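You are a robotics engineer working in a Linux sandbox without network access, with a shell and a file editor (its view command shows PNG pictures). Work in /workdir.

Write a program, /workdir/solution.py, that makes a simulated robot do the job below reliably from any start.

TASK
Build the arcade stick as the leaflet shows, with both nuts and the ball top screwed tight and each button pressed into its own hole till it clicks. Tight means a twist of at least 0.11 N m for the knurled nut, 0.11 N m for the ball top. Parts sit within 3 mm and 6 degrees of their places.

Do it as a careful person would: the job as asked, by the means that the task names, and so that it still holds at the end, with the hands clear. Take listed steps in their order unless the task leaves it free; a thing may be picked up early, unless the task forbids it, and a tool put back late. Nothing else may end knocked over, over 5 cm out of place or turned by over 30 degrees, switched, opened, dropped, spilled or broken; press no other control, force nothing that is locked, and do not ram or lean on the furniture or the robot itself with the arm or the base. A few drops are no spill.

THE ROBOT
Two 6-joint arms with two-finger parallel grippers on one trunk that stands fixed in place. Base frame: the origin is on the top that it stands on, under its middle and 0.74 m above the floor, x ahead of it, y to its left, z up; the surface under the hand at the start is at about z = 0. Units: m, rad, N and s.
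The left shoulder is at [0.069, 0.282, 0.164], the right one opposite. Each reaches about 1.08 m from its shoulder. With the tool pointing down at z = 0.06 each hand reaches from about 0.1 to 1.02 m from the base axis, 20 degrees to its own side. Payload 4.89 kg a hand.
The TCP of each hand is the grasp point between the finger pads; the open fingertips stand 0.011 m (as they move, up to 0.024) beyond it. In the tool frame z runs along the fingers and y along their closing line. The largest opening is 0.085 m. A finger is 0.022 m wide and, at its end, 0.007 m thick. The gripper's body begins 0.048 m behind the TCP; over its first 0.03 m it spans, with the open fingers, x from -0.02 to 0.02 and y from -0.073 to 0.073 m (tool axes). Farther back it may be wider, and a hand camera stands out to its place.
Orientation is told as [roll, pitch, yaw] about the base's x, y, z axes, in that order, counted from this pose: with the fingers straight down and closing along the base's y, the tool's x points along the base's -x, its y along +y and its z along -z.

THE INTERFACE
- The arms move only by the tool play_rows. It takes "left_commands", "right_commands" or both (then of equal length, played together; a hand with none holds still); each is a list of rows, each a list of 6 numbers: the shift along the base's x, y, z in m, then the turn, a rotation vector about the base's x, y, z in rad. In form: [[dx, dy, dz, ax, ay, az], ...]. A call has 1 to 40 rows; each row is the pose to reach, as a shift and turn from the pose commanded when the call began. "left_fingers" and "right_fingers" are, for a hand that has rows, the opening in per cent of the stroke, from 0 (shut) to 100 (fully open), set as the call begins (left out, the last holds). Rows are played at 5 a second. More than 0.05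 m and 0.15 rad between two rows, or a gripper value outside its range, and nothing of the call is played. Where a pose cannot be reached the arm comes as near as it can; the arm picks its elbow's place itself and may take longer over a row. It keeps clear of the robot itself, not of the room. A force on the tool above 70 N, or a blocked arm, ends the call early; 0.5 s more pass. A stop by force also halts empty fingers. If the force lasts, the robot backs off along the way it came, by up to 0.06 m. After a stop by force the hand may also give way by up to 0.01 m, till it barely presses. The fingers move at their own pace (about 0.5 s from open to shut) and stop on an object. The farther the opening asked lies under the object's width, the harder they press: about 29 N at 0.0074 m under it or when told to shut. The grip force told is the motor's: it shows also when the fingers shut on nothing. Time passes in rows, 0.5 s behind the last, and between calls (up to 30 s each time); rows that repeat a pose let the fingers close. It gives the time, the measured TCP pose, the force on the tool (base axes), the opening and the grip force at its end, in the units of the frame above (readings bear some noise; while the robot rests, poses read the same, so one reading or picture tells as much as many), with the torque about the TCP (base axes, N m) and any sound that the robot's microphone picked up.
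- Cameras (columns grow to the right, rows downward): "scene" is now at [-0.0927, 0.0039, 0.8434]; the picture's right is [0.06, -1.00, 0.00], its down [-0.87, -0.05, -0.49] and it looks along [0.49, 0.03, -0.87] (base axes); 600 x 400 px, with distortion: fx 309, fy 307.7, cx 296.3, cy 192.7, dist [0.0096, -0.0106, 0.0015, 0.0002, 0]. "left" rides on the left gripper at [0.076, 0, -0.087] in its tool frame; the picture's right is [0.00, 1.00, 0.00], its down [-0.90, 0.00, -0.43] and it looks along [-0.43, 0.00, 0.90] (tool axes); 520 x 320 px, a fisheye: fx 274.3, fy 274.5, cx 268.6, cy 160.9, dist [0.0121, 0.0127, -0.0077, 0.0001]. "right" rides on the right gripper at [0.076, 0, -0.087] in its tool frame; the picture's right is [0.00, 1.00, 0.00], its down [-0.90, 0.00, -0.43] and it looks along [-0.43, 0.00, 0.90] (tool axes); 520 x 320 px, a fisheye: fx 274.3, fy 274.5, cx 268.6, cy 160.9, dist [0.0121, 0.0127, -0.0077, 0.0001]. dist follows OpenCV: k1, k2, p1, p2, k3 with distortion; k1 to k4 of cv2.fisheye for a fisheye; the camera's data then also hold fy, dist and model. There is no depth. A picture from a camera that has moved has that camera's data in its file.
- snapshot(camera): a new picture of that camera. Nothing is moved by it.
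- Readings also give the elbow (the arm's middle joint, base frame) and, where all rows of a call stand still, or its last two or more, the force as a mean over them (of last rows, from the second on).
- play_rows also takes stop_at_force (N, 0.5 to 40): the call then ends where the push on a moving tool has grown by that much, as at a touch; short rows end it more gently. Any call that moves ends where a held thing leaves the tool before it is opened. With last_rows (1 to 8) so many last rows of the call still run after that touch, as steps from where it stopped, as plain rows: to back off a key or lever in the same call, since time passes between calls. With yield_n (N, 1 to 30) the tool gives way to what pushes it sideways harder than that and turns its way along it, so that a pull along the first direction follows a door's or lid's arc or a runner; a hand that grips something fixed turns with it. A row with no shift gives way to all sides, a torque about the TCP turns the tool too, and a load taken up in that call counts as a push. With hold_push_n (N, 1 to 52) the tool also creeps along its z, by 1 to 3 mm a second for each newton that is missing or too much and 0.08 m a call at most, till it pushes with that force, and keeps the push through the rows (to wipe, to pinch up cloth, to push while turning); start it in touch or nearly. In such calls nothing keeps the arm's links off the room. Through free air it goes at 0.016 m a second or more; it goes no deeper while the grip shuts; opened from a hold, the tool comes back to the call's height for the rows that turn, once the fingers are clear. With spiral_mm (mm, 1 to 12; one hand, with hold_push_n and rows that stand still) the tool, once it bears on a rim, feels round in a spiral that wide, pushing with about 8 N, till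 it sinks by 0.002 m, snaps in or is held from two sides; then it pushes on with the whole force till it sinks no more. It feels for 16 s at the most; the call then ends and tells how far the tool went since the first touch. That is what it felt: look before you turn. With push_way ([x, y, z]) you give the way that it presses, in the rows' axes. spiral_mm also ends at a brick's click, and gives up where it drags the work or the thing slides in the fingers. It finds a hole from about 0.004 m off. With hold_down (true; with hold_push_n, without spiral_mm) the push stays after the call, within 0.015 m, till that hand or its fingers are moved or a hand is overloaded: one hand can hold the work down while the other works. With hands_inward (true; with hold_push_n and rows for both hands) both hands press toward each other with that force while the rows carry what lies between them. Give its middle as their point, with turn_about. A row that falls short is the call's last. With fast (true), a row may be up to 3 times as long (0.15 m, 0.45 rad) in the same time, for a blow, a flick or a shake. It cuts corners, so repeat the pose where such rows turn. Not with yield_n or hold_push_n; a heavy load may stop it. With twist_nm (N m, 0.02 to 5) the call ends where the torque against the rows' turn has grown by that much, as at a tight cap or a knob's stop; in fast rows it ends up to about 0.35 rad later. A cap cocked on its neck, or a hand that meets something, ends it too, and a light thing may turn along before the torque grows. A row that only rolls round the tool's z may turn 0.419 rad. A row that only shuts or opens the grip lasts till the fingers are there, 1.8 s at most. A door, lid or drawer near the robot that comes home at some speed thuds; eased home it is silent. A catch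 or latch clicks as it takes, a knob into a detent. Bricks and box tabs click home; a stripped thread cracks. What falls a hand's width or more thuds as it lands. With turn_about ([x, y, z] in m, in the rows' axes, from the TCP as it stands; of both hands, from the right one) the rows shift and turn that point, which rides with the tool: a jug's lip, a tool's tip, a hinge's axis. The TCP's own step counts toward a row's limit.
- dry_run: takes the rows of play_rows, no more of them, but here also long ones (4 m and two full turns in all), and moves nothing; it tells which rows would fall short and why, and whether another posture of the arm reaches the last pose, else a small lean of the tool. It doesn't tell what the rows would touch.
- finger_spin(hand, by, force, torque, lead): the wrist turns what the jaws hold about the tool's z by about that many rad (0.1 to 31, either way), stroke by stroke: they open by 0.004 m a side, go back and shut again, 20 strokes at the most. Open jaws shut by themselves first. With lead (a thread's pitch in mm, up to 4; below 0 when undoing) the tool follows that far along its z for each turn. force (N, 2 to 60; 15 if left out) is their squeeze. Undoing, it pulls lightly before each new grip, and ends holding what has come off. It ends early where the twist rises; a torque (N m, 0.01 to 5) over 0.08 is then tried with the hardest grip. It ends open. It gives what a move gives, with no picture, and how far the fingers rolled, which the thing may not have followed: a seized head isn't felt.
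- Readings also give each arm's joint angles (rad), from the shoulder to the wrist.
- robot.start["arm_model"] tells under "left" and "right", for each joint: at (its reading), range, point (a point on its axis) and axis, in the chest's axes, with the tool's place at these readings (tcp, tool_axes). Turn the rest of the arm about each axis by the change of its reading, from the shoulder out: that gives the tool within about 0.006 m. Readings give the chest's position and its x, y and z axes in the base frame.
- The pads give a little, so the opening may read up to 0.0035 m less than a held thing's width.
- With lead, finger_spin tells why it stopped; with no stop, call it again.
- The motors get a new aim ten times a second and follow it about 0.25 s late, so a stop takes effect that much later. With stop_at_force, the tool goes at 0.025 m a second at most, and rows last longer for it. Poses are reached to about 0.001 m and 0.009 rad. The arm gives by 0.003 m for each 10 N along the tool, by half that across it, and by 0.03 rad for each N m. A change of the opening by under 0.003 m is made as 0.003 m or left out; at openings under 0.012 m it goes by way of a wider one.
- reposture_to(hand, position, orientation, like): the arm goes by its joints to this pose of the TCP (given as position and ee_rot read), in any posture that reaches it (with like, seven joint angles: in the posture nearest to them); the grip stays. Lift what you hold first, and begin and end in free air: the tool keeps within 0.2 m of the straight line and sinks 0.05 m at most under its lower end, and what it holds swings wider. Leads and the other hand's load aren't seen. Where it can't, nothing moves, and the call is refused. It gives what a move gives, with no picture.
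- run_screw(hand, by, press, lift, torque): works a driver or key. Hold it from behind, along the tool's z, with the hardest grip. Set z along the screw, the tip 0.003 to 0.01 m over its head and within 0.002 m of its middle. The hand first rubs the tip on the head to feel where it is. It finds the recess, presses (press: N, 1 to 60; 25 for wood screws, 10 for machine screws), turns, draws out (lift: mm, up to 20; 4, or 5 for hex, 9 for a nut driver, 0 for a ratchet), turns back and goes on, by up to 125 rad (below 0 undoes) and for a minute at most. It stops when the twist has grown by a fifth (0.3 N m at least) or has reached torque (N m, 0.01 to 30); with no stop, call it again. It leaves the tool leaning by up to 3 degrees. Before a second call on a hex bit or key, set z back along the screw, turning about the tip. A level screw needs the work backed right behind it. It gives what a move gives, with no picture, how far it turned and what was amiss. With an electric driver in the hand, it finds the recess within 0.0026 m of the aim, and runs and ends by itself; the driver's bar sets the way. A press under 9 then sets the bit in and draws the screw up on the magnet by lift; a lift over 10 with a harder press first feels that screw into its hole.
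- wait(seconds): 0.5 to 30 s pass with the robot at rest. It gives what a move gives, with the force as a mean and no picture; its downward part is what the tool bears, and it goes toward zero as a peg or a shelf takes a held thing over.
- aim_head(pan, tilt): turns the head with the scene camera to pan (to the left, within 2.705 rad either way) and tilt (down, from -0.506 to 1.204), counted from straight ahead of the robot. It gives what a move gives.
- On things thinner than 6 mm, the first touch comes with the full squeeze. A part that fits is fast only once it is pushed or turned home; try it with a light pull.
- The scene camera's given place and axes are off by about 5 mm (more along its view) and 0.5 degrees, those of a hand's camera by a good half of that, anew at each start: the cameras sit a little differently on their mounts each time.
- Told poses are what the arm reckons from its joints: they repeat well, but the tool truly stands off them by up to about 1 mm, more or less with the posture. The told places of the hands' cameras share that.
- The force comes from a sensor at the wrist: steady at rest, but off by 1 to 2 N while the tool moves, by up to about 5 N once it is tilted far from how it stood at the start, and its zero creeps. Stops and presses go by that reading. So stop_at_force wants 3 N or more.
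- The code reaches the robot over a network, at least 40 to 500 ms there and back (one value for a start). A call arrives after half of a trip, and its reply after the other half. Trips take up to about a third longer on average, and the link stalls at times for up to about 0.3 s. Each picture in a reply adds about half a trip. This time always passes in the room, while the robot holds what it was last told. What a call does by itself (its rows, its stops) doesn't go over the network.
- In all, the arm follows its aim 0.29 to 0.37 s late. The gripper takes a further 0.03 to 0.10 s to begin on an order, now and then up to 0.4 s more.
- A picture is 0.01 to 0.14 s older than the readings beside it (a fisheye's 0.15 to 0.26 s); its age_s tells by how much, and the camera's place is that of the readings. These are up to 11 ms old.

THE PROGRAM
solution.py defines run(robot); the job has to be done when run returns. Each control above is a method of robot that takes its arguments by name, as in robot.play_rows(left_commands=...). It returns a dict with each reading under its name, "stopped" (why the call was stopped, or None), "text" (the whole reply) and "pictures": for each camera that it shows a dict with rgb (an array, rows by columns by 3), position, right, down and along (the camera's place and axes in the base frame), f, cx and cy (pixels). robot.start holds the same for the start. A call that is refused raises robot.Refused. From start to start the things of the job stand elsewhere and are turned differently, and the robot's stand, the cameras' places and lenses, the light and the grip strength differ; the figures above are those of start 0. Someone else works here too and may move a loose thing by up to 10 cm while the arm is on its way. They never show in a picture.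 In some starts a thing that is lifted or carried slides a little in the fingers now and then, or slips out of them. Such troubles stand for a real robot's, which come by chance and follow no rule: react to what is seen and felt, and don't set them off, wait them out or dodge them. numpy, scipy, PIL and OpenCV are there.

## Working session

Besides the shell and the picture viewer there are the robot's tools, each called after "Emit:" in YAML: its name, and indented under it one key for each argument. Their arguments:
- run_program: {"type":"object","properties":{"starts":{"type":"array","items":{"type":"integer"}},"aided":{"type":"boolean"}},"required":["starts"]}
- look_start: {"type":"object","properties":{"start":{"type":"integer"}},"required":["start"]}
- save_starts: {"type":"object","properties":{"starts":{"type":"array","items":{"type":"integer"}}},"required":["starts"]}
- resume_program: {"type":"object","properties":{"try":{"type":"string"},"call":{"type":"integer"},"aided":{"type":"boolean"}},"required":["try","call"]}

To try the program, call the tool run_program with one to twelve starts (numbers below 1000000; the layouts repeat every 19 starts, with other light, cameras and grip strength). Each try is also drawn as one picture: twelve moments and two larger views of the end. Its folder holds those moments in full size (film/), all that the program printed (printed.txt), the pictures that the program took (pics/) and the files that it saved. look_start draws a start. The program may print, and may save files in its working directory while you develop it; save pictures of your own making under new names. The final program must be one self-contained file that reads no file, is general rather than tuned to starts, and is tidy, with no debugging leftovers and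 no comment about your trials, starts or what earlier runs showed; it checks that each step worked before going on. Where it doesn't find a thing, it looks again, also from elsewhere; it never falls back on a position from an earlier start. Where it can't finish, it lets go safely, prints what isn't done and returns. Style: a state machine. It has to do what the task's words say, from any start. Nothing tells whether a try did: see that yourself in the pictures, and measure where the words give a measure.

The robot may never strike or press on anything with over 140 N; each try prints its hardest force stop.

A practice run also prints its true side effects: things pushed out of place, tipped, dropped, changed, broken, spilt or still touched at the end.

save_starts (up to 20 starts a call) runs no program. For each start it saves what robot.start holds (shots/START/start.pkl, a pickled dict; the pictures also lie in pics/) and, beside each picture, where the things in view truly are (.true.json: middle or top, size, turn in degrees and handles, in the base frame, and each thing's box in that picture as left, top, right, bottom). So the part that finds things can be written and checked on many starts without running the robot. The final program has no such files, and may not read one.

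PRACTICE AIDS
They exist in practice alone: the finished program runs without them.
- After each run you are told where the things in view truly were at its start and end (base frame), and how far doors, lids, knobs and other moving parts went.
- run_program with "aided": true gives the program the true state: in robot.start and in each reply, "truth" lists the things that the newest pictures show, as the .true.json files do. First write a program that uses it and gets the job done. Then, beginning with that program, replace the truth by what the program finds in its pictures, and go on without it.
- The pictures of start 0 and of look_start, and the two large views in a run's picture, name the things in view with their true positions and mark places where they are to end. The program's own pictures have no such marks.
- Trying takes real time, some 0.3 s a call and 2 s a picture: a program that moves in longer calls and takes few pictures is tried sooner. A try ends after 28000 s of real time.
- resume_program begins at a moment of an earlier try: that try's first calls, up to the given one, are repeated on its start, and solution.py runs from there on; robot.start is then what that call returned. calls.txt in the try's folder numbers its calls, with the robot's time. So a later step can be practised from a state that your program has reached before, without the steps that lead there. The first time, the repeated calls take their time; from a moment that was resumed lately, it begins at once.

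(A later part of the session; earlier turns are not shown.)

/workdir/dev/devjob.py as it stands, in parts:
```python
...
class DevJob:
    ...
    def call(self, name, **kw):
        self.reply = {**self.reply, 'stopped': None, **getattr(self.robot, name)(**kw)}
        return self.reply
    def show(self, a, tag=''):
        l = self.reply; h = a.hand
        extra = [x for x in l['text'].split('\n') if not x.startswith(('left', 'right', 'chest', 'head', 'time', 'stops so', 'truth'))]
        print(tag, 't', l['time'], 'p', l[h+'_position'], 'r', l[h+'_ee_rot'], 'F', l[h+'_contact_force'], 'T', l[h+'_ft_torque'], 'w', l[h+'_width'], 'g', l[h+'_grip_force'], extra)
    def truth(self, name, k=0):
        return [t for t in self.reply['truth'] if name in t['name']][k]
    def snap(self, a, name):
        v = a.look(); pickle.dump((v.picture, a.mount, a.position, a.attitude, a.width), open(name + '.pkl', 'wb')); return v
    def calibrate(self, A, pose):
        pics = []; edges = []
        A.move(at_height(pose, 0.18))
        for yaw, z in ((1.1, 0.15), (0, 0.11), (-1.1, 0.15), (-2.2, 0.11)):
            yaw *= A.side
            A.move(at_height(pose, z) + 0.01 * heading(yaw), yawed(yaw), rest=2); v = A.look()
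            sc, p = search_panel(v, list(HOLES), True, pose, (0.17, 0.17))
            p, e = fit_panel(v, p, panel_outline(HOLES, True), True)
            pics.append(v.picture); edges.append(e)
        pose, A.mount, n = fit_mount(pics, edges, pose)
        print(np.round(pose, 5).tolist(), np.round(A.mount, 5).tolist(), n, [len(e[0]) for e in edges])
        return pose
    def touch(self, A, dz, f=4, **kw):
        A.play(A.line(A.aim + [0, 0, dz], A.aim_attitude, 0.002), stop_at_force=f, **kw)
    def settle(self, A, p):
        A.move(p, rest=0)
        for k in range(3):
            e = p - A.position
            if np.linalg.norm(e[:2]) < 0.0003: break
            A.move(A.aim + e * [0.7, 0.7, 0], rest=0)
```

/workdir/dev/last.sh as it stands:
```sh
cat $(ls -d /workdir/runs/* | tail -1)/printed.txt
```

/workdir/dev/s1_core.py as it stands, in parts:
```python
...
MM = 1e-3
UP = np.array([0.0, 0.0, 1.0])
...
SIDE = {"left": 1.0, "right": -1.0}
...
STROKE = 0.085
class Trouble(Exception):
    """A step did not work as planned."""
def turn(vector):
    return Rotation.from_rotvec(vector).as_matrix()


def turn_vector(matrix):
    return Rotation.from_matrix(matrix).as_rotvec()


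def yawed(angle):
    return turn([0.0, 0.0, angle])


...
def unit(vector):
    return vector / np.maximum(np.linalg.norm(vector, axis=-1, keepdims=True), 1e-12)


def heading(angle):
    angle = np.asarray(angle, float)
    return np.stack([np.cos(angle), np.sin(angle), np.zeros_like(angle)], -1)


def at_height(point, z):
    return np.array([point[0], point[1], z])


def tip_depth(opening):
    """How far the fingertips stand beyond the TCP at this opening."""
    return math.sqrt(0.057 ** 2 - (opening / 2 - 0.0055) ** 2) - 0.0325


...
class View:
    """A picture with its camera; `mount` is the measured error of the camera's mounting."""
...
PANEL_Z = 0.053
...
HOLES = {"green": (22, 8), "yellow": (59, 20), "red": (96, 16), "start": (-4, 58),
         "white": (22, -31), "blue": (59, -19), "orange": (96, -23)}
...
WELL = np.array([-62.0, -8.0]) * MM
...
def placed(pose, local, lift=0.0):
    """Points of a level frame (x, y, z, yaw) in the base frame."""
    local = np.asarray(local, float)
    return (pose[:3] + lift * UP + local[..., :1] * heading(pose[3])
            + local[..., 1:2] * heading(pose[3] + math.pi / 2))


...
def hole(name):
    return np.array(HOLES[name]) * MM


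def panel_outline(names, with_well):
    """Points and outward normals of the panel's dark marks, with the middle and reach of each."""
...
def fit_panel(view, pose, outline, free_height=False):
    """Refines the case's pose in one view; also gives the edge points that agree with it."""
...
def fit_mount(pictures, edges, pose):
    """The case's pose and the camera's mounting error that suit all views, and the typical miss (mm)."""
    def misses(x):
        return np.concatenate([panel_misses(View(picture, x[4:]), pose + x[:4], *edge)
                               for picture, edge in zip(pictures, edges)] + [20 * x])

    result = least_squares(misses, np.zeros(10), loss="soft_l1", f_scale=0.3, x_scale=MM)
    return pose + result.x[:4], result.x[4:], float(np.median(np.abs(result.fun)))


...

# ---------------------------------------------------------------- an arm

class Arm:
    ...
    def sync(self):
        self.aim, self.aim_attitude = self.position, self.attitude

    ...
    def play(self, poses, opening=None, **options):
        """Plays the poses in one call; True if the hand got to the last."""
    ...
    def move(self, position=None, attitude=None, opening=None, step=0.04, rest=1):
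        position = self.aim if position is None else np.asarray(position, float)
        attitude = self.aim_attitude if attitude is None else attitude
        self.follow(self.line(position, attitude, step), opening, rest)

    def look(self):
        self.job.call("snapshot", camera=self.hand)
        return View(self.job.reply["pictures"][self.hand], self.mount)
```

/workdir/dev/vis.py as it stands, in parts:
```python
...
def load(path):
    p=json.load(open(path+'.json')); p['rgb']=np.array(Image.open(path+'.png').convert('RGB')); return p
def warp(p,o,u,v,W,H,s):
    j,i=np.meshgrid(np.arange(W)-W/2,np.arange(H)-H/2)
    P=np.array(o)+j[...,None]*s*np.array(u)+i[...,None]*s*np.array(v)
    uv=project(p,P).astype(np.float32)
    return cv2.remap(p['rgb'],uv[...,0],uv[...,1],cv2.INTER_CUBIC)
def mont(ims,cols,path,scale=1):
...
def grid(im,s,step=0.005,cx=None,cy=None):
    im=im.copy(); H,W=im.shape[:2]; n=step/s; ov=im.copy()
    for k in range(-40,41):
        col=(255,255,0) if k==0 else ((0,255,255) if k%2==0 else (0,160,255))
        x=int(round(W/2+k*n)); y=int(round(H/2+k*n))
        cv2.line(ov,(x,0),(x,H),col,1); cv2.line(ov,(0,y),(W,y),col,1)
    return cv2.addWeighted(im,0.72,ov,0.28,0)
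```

```bash
cd /workdir; head -9 runs/006_start0/printed.txt | cut -c1-330; python3 -c "
import sys; sys.path.insert(0,'dev')
from vis import *
L=lambda n: pickle.load(open('runs/006_start0/'+n+'.pkl','rb'))[0]['rgb'][40:300,140:400]
mont([L(n) for n in ('lev1','lev2','lev4','lev5','lev6','nut1','nut3','nut6')],4,'a.png',1.8)
"
```

```text
[0.3619, 0.00043, 0.05226, -1.58756] [0.00162, -0.00087, 0.00195, 0.00503, -0.00238, 0.00226] 0.059937789241681916 [299, 274, 233, 149]
grip t 32.3 p [0.4285, 0.2148, 0.064] r [0.0, -0.002, -0.313] F [-1.3, -0.2, 0.5] T [-0.03, -0.06, 0.01] w 0.0087 g 28.6 []
lifted t 34.3 p [0.4287, 0.2151, 0.1403] r [0.0, -0.002, -0.313] F [-0.4, 0.0, -2.4] T [0.0, -0.03, -0.01] w 0.0087 g 28.1 []
above t 37.8 p [0.3549, 0.0628, 0.0942] r [-0.002, 0.0, -0.017] F [-0.3, -0.1, -1.3] T [0.03, -0.01, 0.0] w 0.0087 g 29.2 []
down t 40.4 p [0.3549, 0.0626, 0.0814] r [-0.002, 0.0, -0.017] F [0.2, 0.3, 0.5] T [0.03, 0.11, 0.0] w 0.0087 g 28.8 ["stopped in row 9 (left hand): the force on the tool changed by as much as was asked; the commanded pose now lies on the row's line, as far along as the tool got"]
{'name': 'lever unit', 'centre': [0.356, 0.062, 0.059], 'size': [0.056, 0.1, 0.073], 'yaw': 89.0, 'tilt': 0, 'foot_top_z': [0.023, 0.096]}
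grip t 50.6 p [0.2487, 0.1848, 0.0326] r [0.0, -0.002, -0.002] F [-0.4, 0.1, 0.3] T [0.0, -0.04, 0.0] w 0.0165 g 28.7 []
above t 55.9 p [0.3147, 0.0633, 0.0937] r [0.0, -0.002, -0.002] F [-0.3, 0.4, 0.0] T [-0.04, -0.01, 0.0] w 0.0165 g 29.3 []
down t 57.6 p [0.3147, 0.063, 0.0877] r [0.0, -0.002, -0.002] F [0.0, 0.1, 0.4] T [-0.04, 0.02, 0.0] w 0.0168 g 28.8 ["stopped in row 5 (left hand): the force on the tool changed by as much as was asked; the commanded pose now lies on the row's line, as far along as the tool got"]
```

View /workdir/a.png

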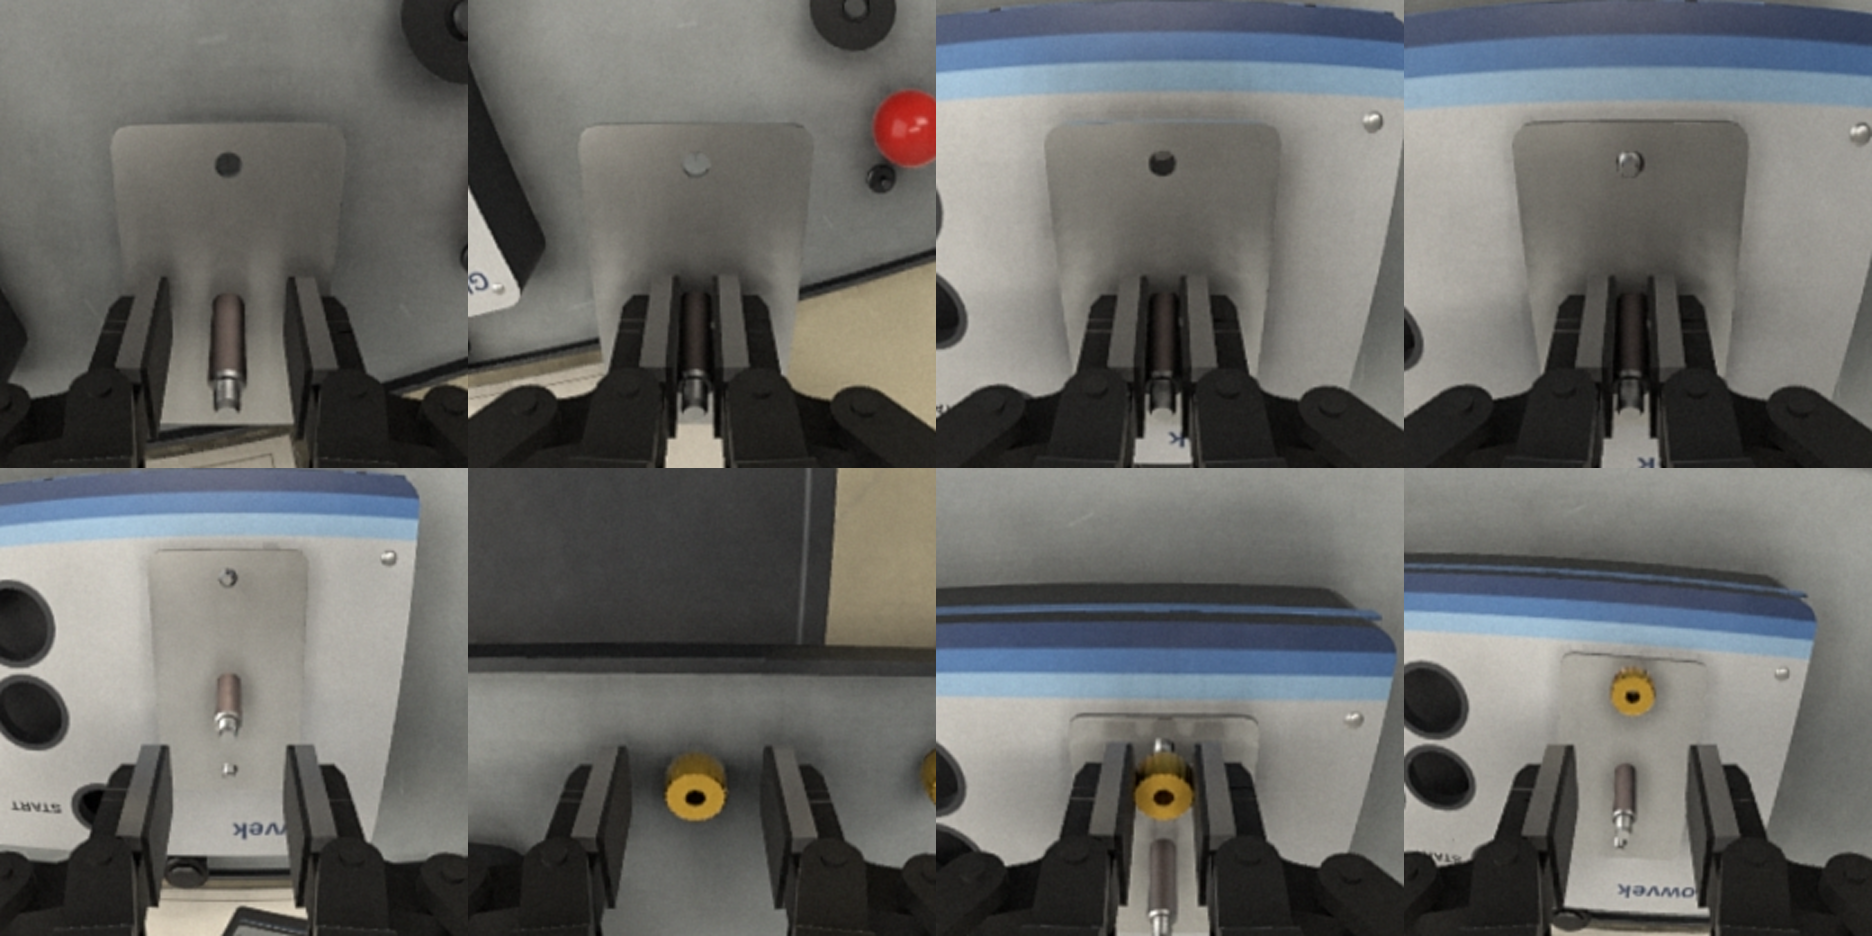

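```bash
cd /workdir
cat > dev/e2.py <<'EOF'
def run(robot):
    j = DevJob(robot); L, R = j.arms['left'], j.arms['right']
    L.mount = np.array([0.00162, -0.00087, 0.00195, 0.00503, -0.00238, 0.00226]); pose = np.array([0.3619, 0.00043, 0.05226, -1.58756])
    def refit(A, pose):
        A.move(at_height(A.aim, 0.15)); A.move(at_height(placed(pose, [0.03, 0]), 0.15) + [0.03, 0, 0], np.eye(3), rest=2)
        p, e = fit_panel(A.look(), pose, panel_outline(HOLES, False)); print('case', np.round(p, 4), len(e[0])); return p
    def pick(A, p, tip, w, name):
        A.move(at_height(A.aim, 0.16)); A.move(at_height(p, 0.16), np.eye(3), opening=w + 0.02)
        A.move(at_height(p, tip + tip_depth(w)), rest=2); j.snap(A, name + '0')
        A.move(opening=max(0, w - 0.01), rest=3); j.show(A, name + ' grip')
        A.move(at_height(p, 0.16), step=0.02, rest=2); j.snap(A, name + '1')
    def spin(lead, n=4, torque=0.16):
        for k in range(n):
            j.call('finger_spin', hand='left', by=31, lead=lead, torque=torque); j.show(L, 'spin'); L.sync()
            if 'twist at' in j.reply['text']: break
    pose = refit(L, pose)
    pick(L, [0.2487, 0.2572], 0.008, 0.015, 'nut')
    s = placed(pose, WELL + [0, 0.04])
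    L.move(at_height(s, 0.16)); j.settle(L, at_height(s, 0.062 + 0.0275 + 0.004)); j.touch(L, -0.014); j.show(L, 'down')
    spin(0.7)
    L.move(opening=0.03, rest=2); pose = refit(L, pose)
    pick(L, [0.2838, 0.3283], 0.022, 0.012, 'cover')
    s = placed(pose, WELL)
    L.move(at_height(s, 0.16)); j.settle(L, at_height(s, 0.096 + 0.017 + 0.0245 + 0.004)); j.snap(L, 'cover2'); j.touch(L, -0.05); j.show(L, 'down'); j.snap(L, 'cover3')
    L.move(opening=0.03, rest=2); L.move(at_height(s, 0.15), rest=2); j.snap(L, 'cover4'); print(j.truth('cover'))
    pick(L, [0.3748, 0.3002], 0.0135, 0.037, 'washer')
    L.move(at_height(s, 0.16)); j.settle(L, at_height(s, 0.096 + 0.021 + 0.004)); j.snap(L, 'washer2'); j.touch(L, -0.05); j.show(L, 'down'); j.snap(L, 'washer3')
    L.move(opening=0.05, rest=2); L.move(at_height(s, 0.15), rest=2); j.snap(L, 'washer4'); print(j.truth('washer'))
    pick(L, [0.4338, 0.3132], 0.010, 0.035, 'ball')
    L.move(at_height(s, 0.16)); j.settle(L, at_height(s, 0.096 + 0.005 + 0.0232 + 0.004)); j.snap(L, 'ball2'); j.touch(L, -0.02); j.show(L, 'down'); j.snap(L, 'ball3'); print(j.truth('ball'))
    spin(1.0)
    L.move(opening=0.05, rest=2); L.move(at_height(s, 0.17), rest=2); j.snap(L, 'ball4'); print(j.truth('ball'))
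    L.move([0.4, 0.4, 0.25], np.eye(3))
    pose = j.calibrate(R, pose)
    for name, p in (('yellow', [0.361, -0.1845]), ('red', [0.250, -0.2345])):
        pick(R, p, 0.022, 0.033, name)
        s = placed(pose, hole(name))
        R.move(at_height(s, 0.16)); j.settle(R, at_height(s, 0.053 + 0.017 + 0.0235 + 0.004)); j.snap(R, name + '2'); j.touch(R, -0.03); j.show(R, 'down'); j.snap(R, name + '3'); print(j.truth(name))
        R.move(opening=0.042, rest=2); R.move(at_height(s, 0.11), rest=2); j.snap(R, name + '4'); print(j.truth(name))
        R.move(opening=0.0, rest=3); j.touch(R, -0.04); j.show(R, 'press0')
        for k in range(9):
            R.play([(R.aim + [0, 0, -0.002], R.aim_attitude)] * 2); j.show(R, 'press')
            if 'click' in j.reply['text']: break
        R.move(at_height(s, 0.12), rest=2); R.sync(); R.move(opening=0.085, rest=2); j.snap(R, name + '5'); print(j.truth(name))
EOF
cat dev/s1_core.py dev/devjob.py dev/e2.py > solution.py
```

```text
(no output)
```

Emit:
resume_program:
  try: "006_start0"
  call: 52
  aided: true

```text
start 0: the program crashed; ended at 683 s after 105 calls; force stops 0; side effects: none; picture: runs/007_start0/film.png
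truly, at the start (base frame, m): arcade stick case middle [0.363, 0.0, 0.034], turned -91.0 degrees; lever unit middle [0.43, 0.214, 0.041], turned 72.0 degrees; shaft cover middle [0.285, 0.328, 0.02], turned -167.0 degrees; dust washer middle [0.376, 0.3, 0.018], turned -91.0 degrees; knurled nut middle [0.25, 0.185, 0.012], turned -116.0 degrees; knurled nut middle [0.25, 0.257, 0.012], turned -145.0 degrees; ball top middle [0.435, 0.313, 0.021], turned -19.0 degrees; small start button middle [0.489, 0.035, 0.019], turned -68.0 degrees; green arcade button middle [0.464, -0.312, 0.019], turned 59.0 degrees; yellow arcade button middle [0.36, -0.185, 0.019], turned -91.0 degrees; red arcade button middle [0.249, -0.235, 0.019], turned 115.0 degrees; white arcade button middle [0.241, -0.301, 0.019], turned 163.0 degrees; blue arcade button middle [0.285, -0.184, 0.019], turned -91.0 degrees; orange arcade button middle [0.39, -0.31, 0.019], turned 143.0 degrees; arcade stick leaflet middle [0.625, 0.0, 0.133], turned -90.0 degrees; microfibre cloth middle [0.453, 0.472, 0.019], its own corners [[0.443, 0.539, 0.001], [0.343, 0.473, 0.01], [0.379, 0.451, 0.049], [0.596, 0.472, 0.001]], 28% lying open
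truly, at the end (base frame, m): arcade stick case middle [0.357, 0.004, 0.034], turned -88.0 degrees; lever unit middle [0.347, 0.066, 0.059], turned 92.0 degrees; shaft cover middle [0.347, 0.066, 0.071], turned -166.0 degrees; dust washer middle [0.348, 0.066, 0.057], turned -87.0 degrees; knurled nut middle [0.307, 0.065, 0.062], turned -128.0 degrees; knurled nut middle [0.387, 0.067, 0.062], turned -148.0 degrees; ball top middle [0.347, 0.066, 0.104], turned -14.0 degrees; small start button middle [0.489, 0.035, 0.019], turned -68.0 degrees; green arcade button middle [0.464, -0.312, 0.019], turned 59.0 degrees; yellow arcade button middle [0.379, -0.054, 0.047], turned -90.0 degrees; red arcade button middle [0.249, -0.235, 0.019], turned 115.0 degrees; white arcade button middle [0.241, -0.301, 0.019], turned 163.0 degrees; blue arcade button middle [0.285, -0.184, 0.019], turned -91.0 degrees; orange arcade button middle [0.39, -0.31, 0.019], turned 143.0 degrees; grey job tray middle [0.363, 0.0, 0.011], turned -91.0 degrees; arcade stick leaflet middle [0.625, 0.0, 0.133], turned -90.0 degrees
'name': 'yellow arcade button', 'centre': [0.379, -0.054, 0.064], 'size': [0.033, 0.033, 0.028], 'yaw': -91.0, 'tilt': 0, 'foot_top_z': [0.05, 0.078]}
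{'name': 'yellow arcade button', 'centre': [0.379, -0.054, 0.048], 'size': [0.033, 0.033, 0.028], 'yaw': -90.0, 'tilt': 0, 'foot_top_z': [0.034, 0.062]}
press0 t 671.1 p [0.3783, -0.0551, 0.0866] r [0.002, 0.001, 0.0] F [-0.1, -1.3, 1.7] T [0.2, -0.06, 0.0] w 0.0 g 19.0 ["stopped in row 14 (right hand): the force on the tool changed by as much as was asked; the commanded pose now lies on the row's line, as far along as the tool got"]
press t 672.2 p [0.3784, -0.055, 0.0864] r [0.002, 0.0, 0.0] F [-0.6, -1.4, 6.3] T [0.14, 0.0, 0.0] w 0.0 g 19.0 []
press t 673.4 p [0.3785, -0.0552, 0.0863] r [0.004, 0.002, 0.002] F [-2.1, -0.4, 11.3] T [0.18, 0.05, 0.0] w 0.0 g 19.0 []
press t 674.5 p [0.3785, -0.055, 0.0861] r [0.002, 0.002, 0.0] F [-3.4, -3.0, 16.5] T [0.11, 0.07, -0.01] w 0.0 g 19.6 []
press t 675.6 p [0.3783, -0.0553, 0.0852] r [0.004, 0.002, 0.0] F [-5.3, -1.6, 20.1] T [0.16, 0.09, -0.01] w 0.0 g 19.0 ['heard: snap']
press t 676.8 p [0.3783, -0.0552, 0.0851] r [0.002, 0.0, 0.0] F [-4.8, -4.5, 24.5] T [0.07, 0.15, 0.0] w 0.0 g 19.5 []
press t 677.9 p [0.3784, -0.0552, 0.0851] r [0.004, 0.0, 0.0] F [-6.2, -2.5, 29.5] T [0.11, 0.14, -0.01] w 0.0 g 18.9 []
press t 679.0 p [0.3784, -0.0551, 0.0851] r [0.002, 0.0, 0.0] F [-7.6, -6.5, 35.3] T [0.04, 0.18, 0.0] w 0.0 g 19.0 []
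press t 680.1 p [0.3785, -0.0552, 0.085] r [0.004, 0.0, 0.002] F [-8.6, -4.0, 40.1] T [0.04, 0.2, -0.01] w 0.0 g 18.9 []
press t 681.3 p [0.3785, -0.0552, 0.085] r [0.006, 0.0, 0.002] F [-9.6, -5.0, 45.3] T [0.06, 0.25, -0.01] w 0.0 g 19.8 []
Traceback (most recent call last):
  File "solution.py", line 396, in run
    R.move(at_height(s, 0.12), rest=2); R.sync(); R.move(opening=0.085, rest=2); j.snap(R, name + '5'); print(j.truth(name))
    ~~~~~~^^^^^^^^^^^^^^^^^^^^^^^^^^^^
  File "solution.py", line 311, in move
    self.follow(self.line(position, attitude, step), opening, rest)
    ~~~~~~~~~~~^^^^^^^^^^^^^^^^^^^^^^^^^^^^^^^^^^^^^^^^^^^^^^^^^^^^
  File "solution.py", line 306, in follow
    raise Trouble(f"the {self.hand} arm stopped short: {self.job.reply['stopped']}")
<run_path>.Trouble: the right arm stopped short: None
```

```bash
cd /workdir; sh dev/last.sh | cut -c1-260 | sed "s/(left hand): the force on the tool.*//; s/'size.*'yaw'/yaw/"
```

```text
case [ 3.6140e-01  9.0000e-04  5.2300e-02 -1.5854e+00] 297
nut grip t 241.4 p [0.2485, 0.257, 0.0322] r [0.0, -0.004, -0.002] F [-0.3, 0.6, 0.1] T [-0.09, -0.02, 0.01] w 0.016 g 28.5 []
down t 249.1 p [0.3944, 0.0624, 0.0874] r [0.0, -0.004, -0.002] F [0.0, 0.5, -0.2] T [-0.03, 0.01, 0.0] w 0.0157 g 27.3 ["stopped in row 5 
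spin t 310.0 p [0.3947, 0.0625, 0.0851] r [0.002, -0.009, -3.142] F [-0.2, 0.3, -0.1] T [-0.03, 0.01, -0.02] w 0.0249 g 0.1 ['fingers rolled: 18.85', 'strokes: 7']
spin t 368.9 p [0.3945, 0.0628, 0.0821] r [-0.007, -0.005, -3.138] F [0.0, 0.5, 0.0] T [-0.05, 0.03, -0.01] w 0.0249 g 0.0 ['fingers rolled: 15.708', 'strokes: 6']
spin t 400.7 p [0.3946, 0.0632, 0.0813] r [0.0, 0.009, -0.248] F [-0.3, 0.4, 0.5] T [-0.04, -0.02, -0.02] w 0.0249 g 0.0 ['fingers rolled: 3.176', 'strokes: 4', 'stopped: the twist at the wrist rose to the torque asked for']
case [ 0.3608  0.0017  0.0523 -1.5781] 298
cover grip t 413.2 p [0.2834, 0.3284, 0.0468] r [0.0, 0.002, -0.004] F [-0.5, 0.2, 0.8] T [-0.03, -0.02, -0.01] w 0.0132 g 29.2 []
down t 424.5 p [0.3532, 0.0638, 0.0972] r [0.0, 0.002, -0.004] F [-0.3, 0.0, 0.9] T [0.0, -0.04, 0.01] w 0.0132 g 28.8 ["stopped in row 24 
{'name': 'shaft cover', 'centre': [0.355, 0.063, 0.071], yaw: -167.0, 'tilt': 0, 'foot_top_z': [0.056, 0.086]}
washer grip t 434.9 p [0.3741, 0.3002, 0.0366] r [0.0, -0.004, 0.005] F [-0.3, 0.5, 0.3] T [-0.05, -0.02, -0.01] w 0.0367 g 24.0 []
down t 446.2 p [0.3532, 0.0636, 0.0785] r [0.0, -0.004, 0.005] F [-0.3, 0.0, 1.1] T [0.01, -0.05, 0.02] w 0.0367 g 24.6 ["stopped in row 24 
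{'name': 'dust washer', 'centre': [0.355, 0.063, 0.057], yaw: -90.0, 'tilt': 0, 'foot_top_z': [0.056, 0.058]}
ball grip t 456.8 p [0.4342, 0.3137, 0.0332] r [0.002, 0.002, -0.005] F [-0.2, 0.2, 0.4] T [-0.01, -0.01, -0.03] w 0.0344 g 23.9 []
down t 464.6 p [0.3532, 0.0638, 0.1216] r [0.002, 0.002, -0.005] F [-0.8, 0.2, 0.7] T [0.0, -0.08, -0.01] w 0.0344 g 24.4 ["stopped in row 6 
{'name': 'ball top', 'centre': [0.354, 0.064, 0.11], yaw: -19.0, 'tilt': 0, 'foot_top_z': [0.094, 0.126]}
spin t 530.4 p [0.3533, 0.0642, 0.1187] r [0.0, 0.014, -3.141] F [-0.3, 0.5, -0.1] T [-0.06, -0.03, -0.02] w 0.0512 g 0.2 ['fingers rolled: 18.85', 'strokes: 7']
spin t 593.8 p [0.3524, 0.0644, 0.117] r [0.018, 0.009, 3.14] F [-0.5, 0.4, 0.1] T [-0.04, -0.05, 0.0] w 0.0512 g 0.1 ['fingers rolled: 15.708', 'strokes: 6']
spin t 619.6 p [0.3522, 0.0645, 0.116] r [0.016, -0.007, -2.082] F [-0.6, 0.2, 0.0] T [-0.01, -0.07, -0.04] w 0.0507 g 0.1 ['fingers rolled: 2.251', 'strokes: 3', 'stopped: the twist at the wrist rose to the torque asked for']
{'name': 'ball top', 'centre': [0.352, 0.064, 0.104], yaw: -15.0, 'tilt': 0, 'foot_top_z': [0.088, 0.12]}
[0.35822, 0.00378, -0.2496, -1.56011] [0.00069, -0.13147, 0.27098, 0.00735, -0.01901, 0.01246] 0.2062100518974222 [176, 222, 280, 283]
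yellow grip t 655.2 p [0.361, -0.1845, 0.0457] r [0.0, 0.001, 0.0] F [-0.4, -0.6, 1.7] T [0.08, -0.02, -0.01] w 0.0333 g 24.5 []
down t 662.5 p [0.3792, -0.0544, 0.0903] r [0.002, 0.001, 0.0] F [0.8, 0.2, -0.4] T [0.1, 0.01, -0.02] w 0.0333 g 24.0 ["stopped in row 6 (right hand): the force on the tool changed by as much as was asked; the commanded pose now lies on the row's line, as far
{'name': 'yellow arcade button', 'centre': [0.379, -0.054, 0.064], yaw: -91.0, 'tilt': 0, 'foot_top_z': [0.05, 0.078]}
{'name': 'yellow arcade button', 'centre': [0.379, -0.054, 0.048], yaw: -90.0, 'tilt': 0, 'foot_top_z': [0.034, 0.062]}
press0 t 671.1 p [0.3783, -0.0551, 0.0866] r [0.002, 0.001, 0.0] F [-0.1, -1.3, 1.7] T [0.2, -0.06, 0.0] w 0.0 g 19.0 ["stopped in row 14 (right hand): the force on the tool changed by as much as was asked; the commanded pose now lies on the row's line, as far
press t 672.2 p [0.3784, -0.055, 0.0864] r [0.002, 0.0, 0.0] F [-0.6, -1.4, 6.3] T [0.14, 0.0, 0.0] w 0.0 g 19.0 []
press t 673.4 p [0.3785, -0.0552, 0.0863] r [0.004, 0.002, 0.002] F [-2.1, -0.4, 11.3] T [0.18, 0.05, 0.0] w 0.0 g 19.0 []
press t 674.5 p [0.3785, -0.055, 0.0861] r [0.002, 0.002, 0.0] F [-3.4, -3.0, 16.5] T [0.11, 0.07, -0.01] w 0.0 g 19.6 []
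press t 675.6 p [0.3783, -0.0553, 0.0852] r [0.004, 0.002, 0.0] F [-5.3, -1.6, 20.1] T [0.16, 0.09, -0.01] w 0.0 g 19.0 ['heard: snap']
press t 676.8 p [0.3783, -0.0552, 0.0851] r [0.002, 0.0, 0.0] F [-4.8, -4.5, 24.5] T [0.07, 0.15, 0.0] w 0.0 g 19.5 []
press t 677.9 p [0.3784, -0.0552, 0.0851] r [0.004, 0.0, 0.0] F [-6.2, -2.5, 29.5] T [0.11, 0.14, -0.01] w 0.0 g 18.9 []
press t 679.0 p [0.3784, -0.0551, 0.0851] r [0.002, 0.0, 0.0] F [-7.6, -6.5, 35.3] T [0.04, 0.18, 0.0] w 0.0 g 19.0 []
press t 680.1 p [0.3785, -0.0552, 0.085] r [0.004, 0.0, 0.002] F [-8.6, -4.0, 40.1] T [0.04, 0.2, -0.01] w 0.0 g 18.9 []
press t 681.3 p [0.3785, -0.0552, 0.085] r [0.006, 0.0, 0.002] F [-9.6, -5.0, 45.3] T [0.06, 0.25, -0.01] w 0.0 g 19.8 []
Traceback (most recent call last):
  File "solution.py", line 396, in run
    R.move(at_height(s, 0.12), rest=2); R.sync(); R.move(opening=0.085, rest=2); j.snap(R, name + '5'); print(j.truth(name))
    ~~~~~~^^^^^^^^^^^^^^^^^^^^^^^^^^^^
  File "solution.py", line 311, in move
    self.follow(self.line(position, attitude, step), opening, rest)
    ~~~~~~~~~~~^^^^^^^^^^^^^^^^^^^^^^^^^^^^^^^^^^^^^^^^^^^^^^^^^^^^
  File "solution.py", line 306, in follow
    raise Trouble(f"the {self.hand} arm stopped short: {self.job.reply['stopped']}")
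<run_path>.Trouble: the right arm stopped short: None
```

```bash
cd /workdir
python3 -c "
import sys; sys.path.insert(0,'dev')
from vis import *
ims=[]
for s,(x,y) in ((0,(0.37,0)),(18,(0.32,-0.1))):
    p=load(f'shots/{s}/pics/000_scene')
    ims.append(grid(warp(p,[x,y,0],[0,-1,0],[-1,0,0],950,600,0.002),0.002,0.1))
mont(ims,2,'a.png')
"
```

```text
(no output)
```

View /workdir/a.png

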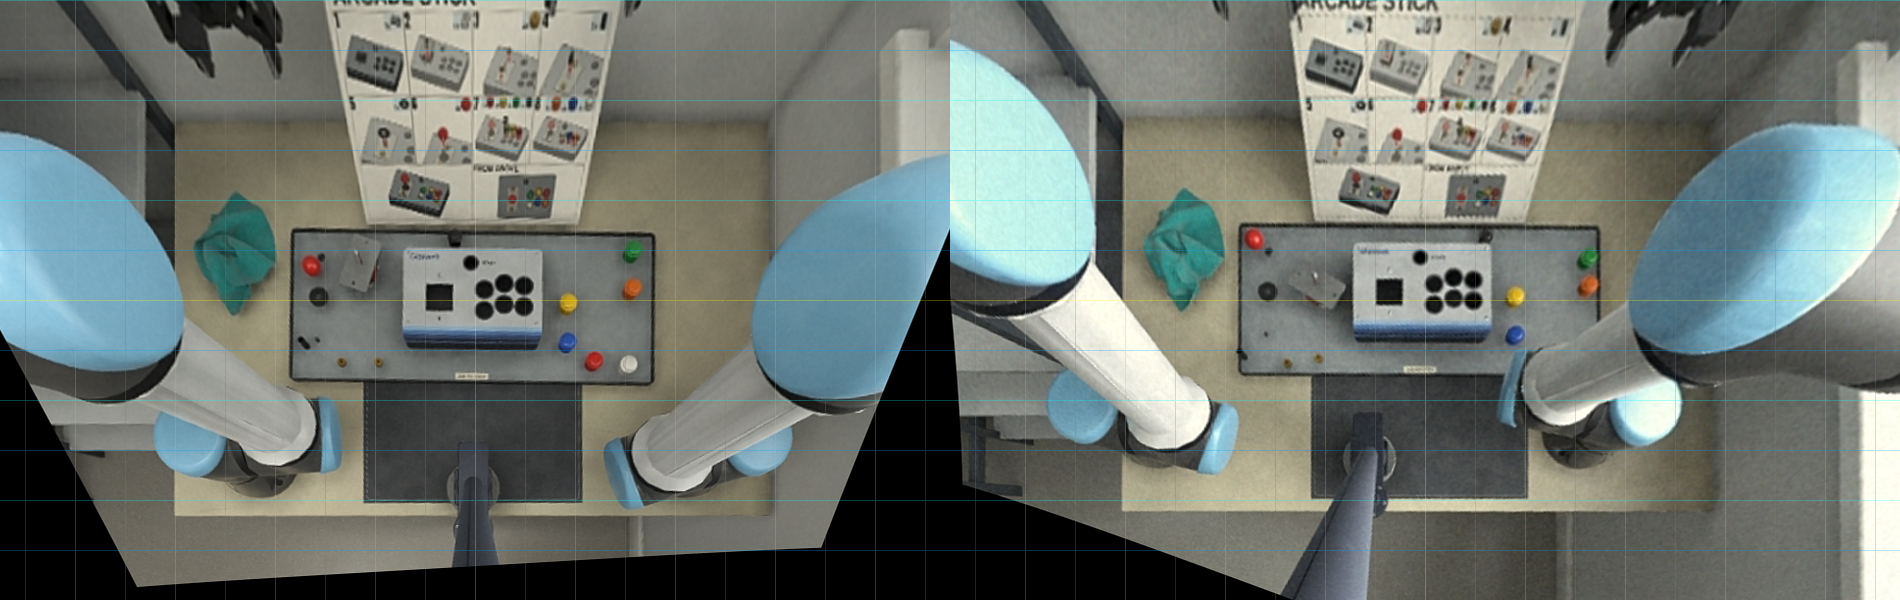

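```bash
cd /workdir
python3 - <<'EOF'
s=open('dev/s1_core.py').read()
s=s[:s.index('# ---------------------------------------------------------------- an arm')]
s=s.replace('''                               for picture, edge in zip(pictures, edges)] + [20 * x])''','''                               for picture, edge in zip(pictures, edges)] + [20 * x])''')
s=s.replace('''    result = least_squares(misses, np.zeros(10), loss="soft_l1", f_scale=0.3, x_scale=MM)
''','''    pose = np.r_[pose[:2], PANEL_Z, pose[3]]
    result = least_squares(misses, np.zeros(10), loss="soft_l1", f_scale=0.3, x_scale=MM)
''')
open('dev/s1_core.py','w').write(s.rstrip()+'\n')
EOF
cat > dev/s4_arm.py <<'EOF'


# ---------------------------------------------------------------- an arm

UPPER_ARM, FOREARM, WRIST_OFFSET, WRIST_LINK, HAND_LENGTH = 0.425, 0.392, 0.134, 0.100, 0.242
ROLL_LIMIT = 2.9


class Arm:
    """One arm, with the pose that it was last told and its camera's measured mounting."""

    def __init__(self, job, hand):
        self.job, self.hand, self.side = job, hand, SIDE[hand]
        self.shoulder = np.array(job.reply["chest position"]) + job.reply["arm_model"][hand]["point"][0]
        self.mount = np.zeros(6)
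        self.sync()

    def read(self, name):
        return np.array(self.job.reply[f"{self.hand}_{name}"], float)

    @property
    def position(self):
        return self.read("position")

    @property
    def attitude(self):
        return Rotation.from_euler("xyz", self.read("ee_rot")).as_matrix()

    @property
    def width(self):
        return float(self.read("width"))

    def sync(self, share=1.0):
        """Moves the reckoned commanded pose toward the measured one."""
        if share == 1.0:
            self.aim, self.aim_attitude = self.position, self.attitude
        else:
            self.aim = self.aim + share * (self.position - self.aim)
            self.aim_attitude = turn(share * turn_vector(self.attitude @ self.aim_attitude.T)) @ self.aim_attitude

    # -- kinematics

    def wrist_frame(self, position, back):
        """The wrist's middle, the arm's plane and the axis from which the hand's roll is counted."""
        wrist = position + HAND_LENGTH * back
        out = (wrist - self.shoulder)[:2]
        pan = math.atan2(out[1], out[0]) + self.side * math.asin(min(1.0, WRIST_OFFSET / np.linalg.norm(out)))
        return wrist, pan, unit(np.cross(heading(pan + math.pi / 2), back))

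    def roll(self, position, attitude):
        zero = self.wrist_frame(position, attitude[:, 2])[2]
        return math.atan2(np.cross(zero, attitude[:, 0]) @ attitude[:, 2], zero @ attitude[:, 0])

    def rolled(self, position, back, roll):
        ahead = turn(back * roll) @ self.wrist_frame(position, back)[2]
        return np.stack([ahead, np.cross(back, ahead), back], 1)

    def links(self, position, attitude):
        """Points along the forearm and the wrist, or None where the arm cannot take the pose."""
        wrist, pan, zero = self.wrist_frame(position, attitude[:, 2])
        across = heading(pan + math.pi / 2)
        knuckle = wrist - WRIST_LINK * zero
        reach, rise = (knuckle - self.shoulder) @ heading(pan), knuckle[2] - self.shoulder[2]
        span = math.hypot(reach, rise)
        if (not 0.14 < span < 0.80 or abs(attitude[:, 2] @ across) > 0.93
                or np.linalg.norm((wrist - self.shoulder)[:2]) < 0.2):
            return None
        lift = math.atan2(rise, reach) + math.acos((UPPER_ARM ** 2 + span ** 2 - FOREARM ** 2) / (2 * UPPER_ARM * span))
        elbow = self.shoulder + UPPER_ARM * (math.cos(lift) * heading(pan) + math.sin(lift) * UP)
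        end = knuckle + self.side * WRIST_OFFSET * across
        return np.array([elbow, (elbow + end) / 2, end, knuckle, wrist, wrist - 0.08 * attitude[:, 2]])

    def line(self, position, attitude, step=0.04, start=None):
        """Poses along a straight line; the hand rolls the way that keeps its wrist in range."""
        first, first_attitude = start or (self.aim, self.aim_attitude)
        rolls = self.roll(first, first_attitude), self.roll(position, attitude)
        count = max(1, math.ceil(np.linalg.norm(position - first) / step))
        if np.linalg.norm(turn_vector(attitude @ first_attitude.T)) < 0.03 and abs(rolls[1] - rolls[0]) < 2.0:
            return [(first + (position - first) * k / count, attitude) for k in range(1, count + 1)]
        while True:
            poses = [(first, first_attitude)]
            for share in np.arange(1, count + 1) / count:
                place = first + (position - first) * share
                back = unit(first_attitude[:, 2] * (1 - share) + attitude[:, 2] * share)
                poses.append((place, self.rolled(place, back, rolls[0] * (1 - share) + rolls[1] * share)))
            most = max(np.linalg.norm(turn_vector(b[1] @ a[1].T)) for a, b in zip(poses, poses[1:]))
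            if most < 0.14 or count > 120:
                return poses[1:]
            count = max(count + 1, math.ceil(count * most / 0.135))

    # -- moves

    def rows(self, poses):
        """The poses as shifts and turns from the commanded one, the turns growing on past a half turn."""
        rows, last = [], np.zeros(3)
        for position, attitude in poses:
            twist = turn_vector(attitude @ self.aim_attitude.T)
            last = min(twist, twist - 2 * math.pi * unit(twist), key=lambda v: np.linalg.norm(v - last))
            rows.append([float(v) for v in (*(position - self.aim), *last)])
        return rows

    def can(self, poses):
        poses = poses[::-1][::math.ceil(len(poses) / 20)][::-1]
        try:
            reply = self.job.robot.dry_run(**{f"{self.hand}_commands": self.rows(poses)})
        except self.job.robot.Refused:
            return False
        self.why = reply["text"]
        return "fall short" not in reply["text"]

    def play(self, poses, opening=None, **options):
        if opening is not None:
            options[f"{self.hand}_fingers"] = float(np.clip(100 * opening / STROKE, 0, 100))
        self.job.call("play_rows", **{f"{self.hand}_commands": self.rows(poses)}, **options)
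        self.aim, self.aim_attitude = poses[-1]

    def follow(self, poses, opening=None, rest=1):
        """Moves through free air, and checks that the hand arrives."""
        poses = poses + poses[-1:] * rest
        size = math.ceil(len(poses) / math.ceil(len(poses) / 22))
        for first in range(0, len(poses), size):
            self.play(poses[first:first + size], opening)
            miss = max(np.linalg.norm(self.position - self.aim) / 0.001,
                       np.linalg.norm(turn_vector(self.attitude @ self.aim_attitude.T)) / 0.008)
            if self.job.reply["stopped"] or miss > 5:
                self.sync()
                raise Trouble(f"the {self.hand} arm stopped short ({self.job.reply['stopped']})")
        self.sync(1.0 if miss > 1 else 0.3)

    def move(self, position=None, attitude=None, opening=None, step=0.04, rest=1):
        position = self.aim if position is None else np.asarray(position, float)
        attitude = self.aim_attitude if attitude is None else attitude
        self.follow(self.line(position, attitude, step), opening, rest)

    def look(self):
        self.job.call("snapshot", camera=self.hand)
        return View(self.job.reply["pictures"][self.hand], self.mount)
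EOF
python3 - <<'EOF'
s=open('dev/devjob.py').read()
s=s[:s.index('    def calibrate')]
open('dev/devjob.py','w').write(s)
EOF
cat > dev/e3.py <<'EOF'
def pitched(yaw, pitch): return yawed(yaw) @ turn([0, pitch, 0])
def run(robot):
    j = DevJob(robot); L, R = j.arms['left'], j.arms['right']
    known = {}
    def note():
        k = 0
        for t in j.reply['truth']:
            n = t['name']
            if 'nut' in n: n += str(k); k += 1
            if n in known and np.linalg.norm(np.array(known[n]['centre']) - t['centre']) > 0.003 and 'nut' not in n: print('MOVED', j.reply['time'], n, known[n]['centre'], t['centre'])
            known[n] = t
    data = []
    def snap(A, tag):
        v = A.look(); note(); data.append(dict(tag=tag, hand=A.hand, pic=v.picture, pos=A.position, att=A.attitude, w=A.width, truth=j.reply['truth']))
    note()
    for A in (L, R): A.move([0.40, 0.28 * A.side, 0.28])
    j.call('snapshot', camera='scene'); note(); data.append(dict(tag='scene', pic=j.reply['pictures']['scene'], truth=j.reply['truth']))
    c = np.array(known['arcade stick case']['centre']); tray = np.array(known['arcade stick leaflet']['centre']) - [0.255, 0, 0]
    for A in (L, R): A.move([0.42, tray[1] + 0.33 * A.side, 0.26])
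    for A in (L, R):
        s = A.side
        for yaw, z, pit in ((0, 0.14, 0.4), (1.0, 0.13, 0), (-0.6, 0.11, 0), (-2.2, 0.13, 0)):
            A.move(at_height(c, z) + (0.01 + 0.05 * pit) * heading(yaw * s), pitched(yaw * s, pit), rest=2); snap(A, 'cal')
        for x, y, pit in ((-0.06, 0.14, 0.35), (0.12, 0.14, 0.2), (0.12, 0.34, 0.1), (-0.02, 0.36, 0.35), (-0.06, 0.33, 0.8)):
            p = at_height(tray + [x, y * s, 0], 0.2); att = pitched(0, pit)
            if A.can(A.line(p, att)): A.move(p, att, rest=2); snap(A, 'survey')
            else: print('no survey', A.hand, x, y, A.why[:100])
        home = np.array([0.42, tray[1] + 0.33 * s, 0.2])
        A.move(home, np.eye(3))
        names = [n for n in known if any(k in n for k in (('lever', 'nut', 'cover', 'ball', 'washer') if s > 0 else ('white', 'start', 'red')))]
        for n in names:
            p = np.array(known[n]['centre']); out = math.atan2(*(p - A.shoulder)[1::-1]); done = False; tries = 0
            A.move(at_height(A.aim, 0.17))
            for pit in (0, 0.3, 0.55, 0.8, 1.0):
                for yaw in ([0] if pit == 0 else [out * 0.5, out, 0, -s * 0.7, out + math.pi]):
                    att = pitched(yaw, -pit if yaw == out + math.pi else pit)
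                    lk = A.links(p, att)
                    if lk is None or abs(A.roll(p, att)) > ROLL_LIMIT or lk[:, 1].min() < tray[1] - 0.53: continue
                    hi = p + att[:, 2] * 0.15; tries += 1
                    if A.can(A.line(hi, att) + A.line(p + att[:, 2] * 0.015, att, start=(hi, att))): done = True; break
                if done: break
            if pit or not done: print(n, p, 'pit', pit, 'yaw', round(yaw, 2), 'out', round(out, 2), done, tries)
            if not done: continue
            A.move(hi, att, rest=0)
            if pit == 0: A.move(at_height(p, 0.105) + [0.045, 0, 0], rest=2); snap(A, 'top ' + n)
            A.move(p + att[:, 2] * 0.075, rest=2); snap(A, 'pre ' + n)
            if 'ball' in n:
                for yaw in (-1.9, 1.9):
                    try: A.move(at_height(p, 0.12), yawed(yaw), rest=2); snap(A, 'side ' + n)
                    except Trouble as e: print(e)
                A.move(hi, att, rest=0)
            elif pit: A.move(hi, att, rest=0)
        A.move(at_height(A.aim, 0.17)); A.move(home + [0, 0, 0.06], np.eye(3))
    pickle.dump(data, open('data.pkl', 'wb'))
EOF
cat dev/s1_core.py dev/s4_arm.py dev/devjob.py dev/e3.py > solution.py
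```

```text
(no output)
```

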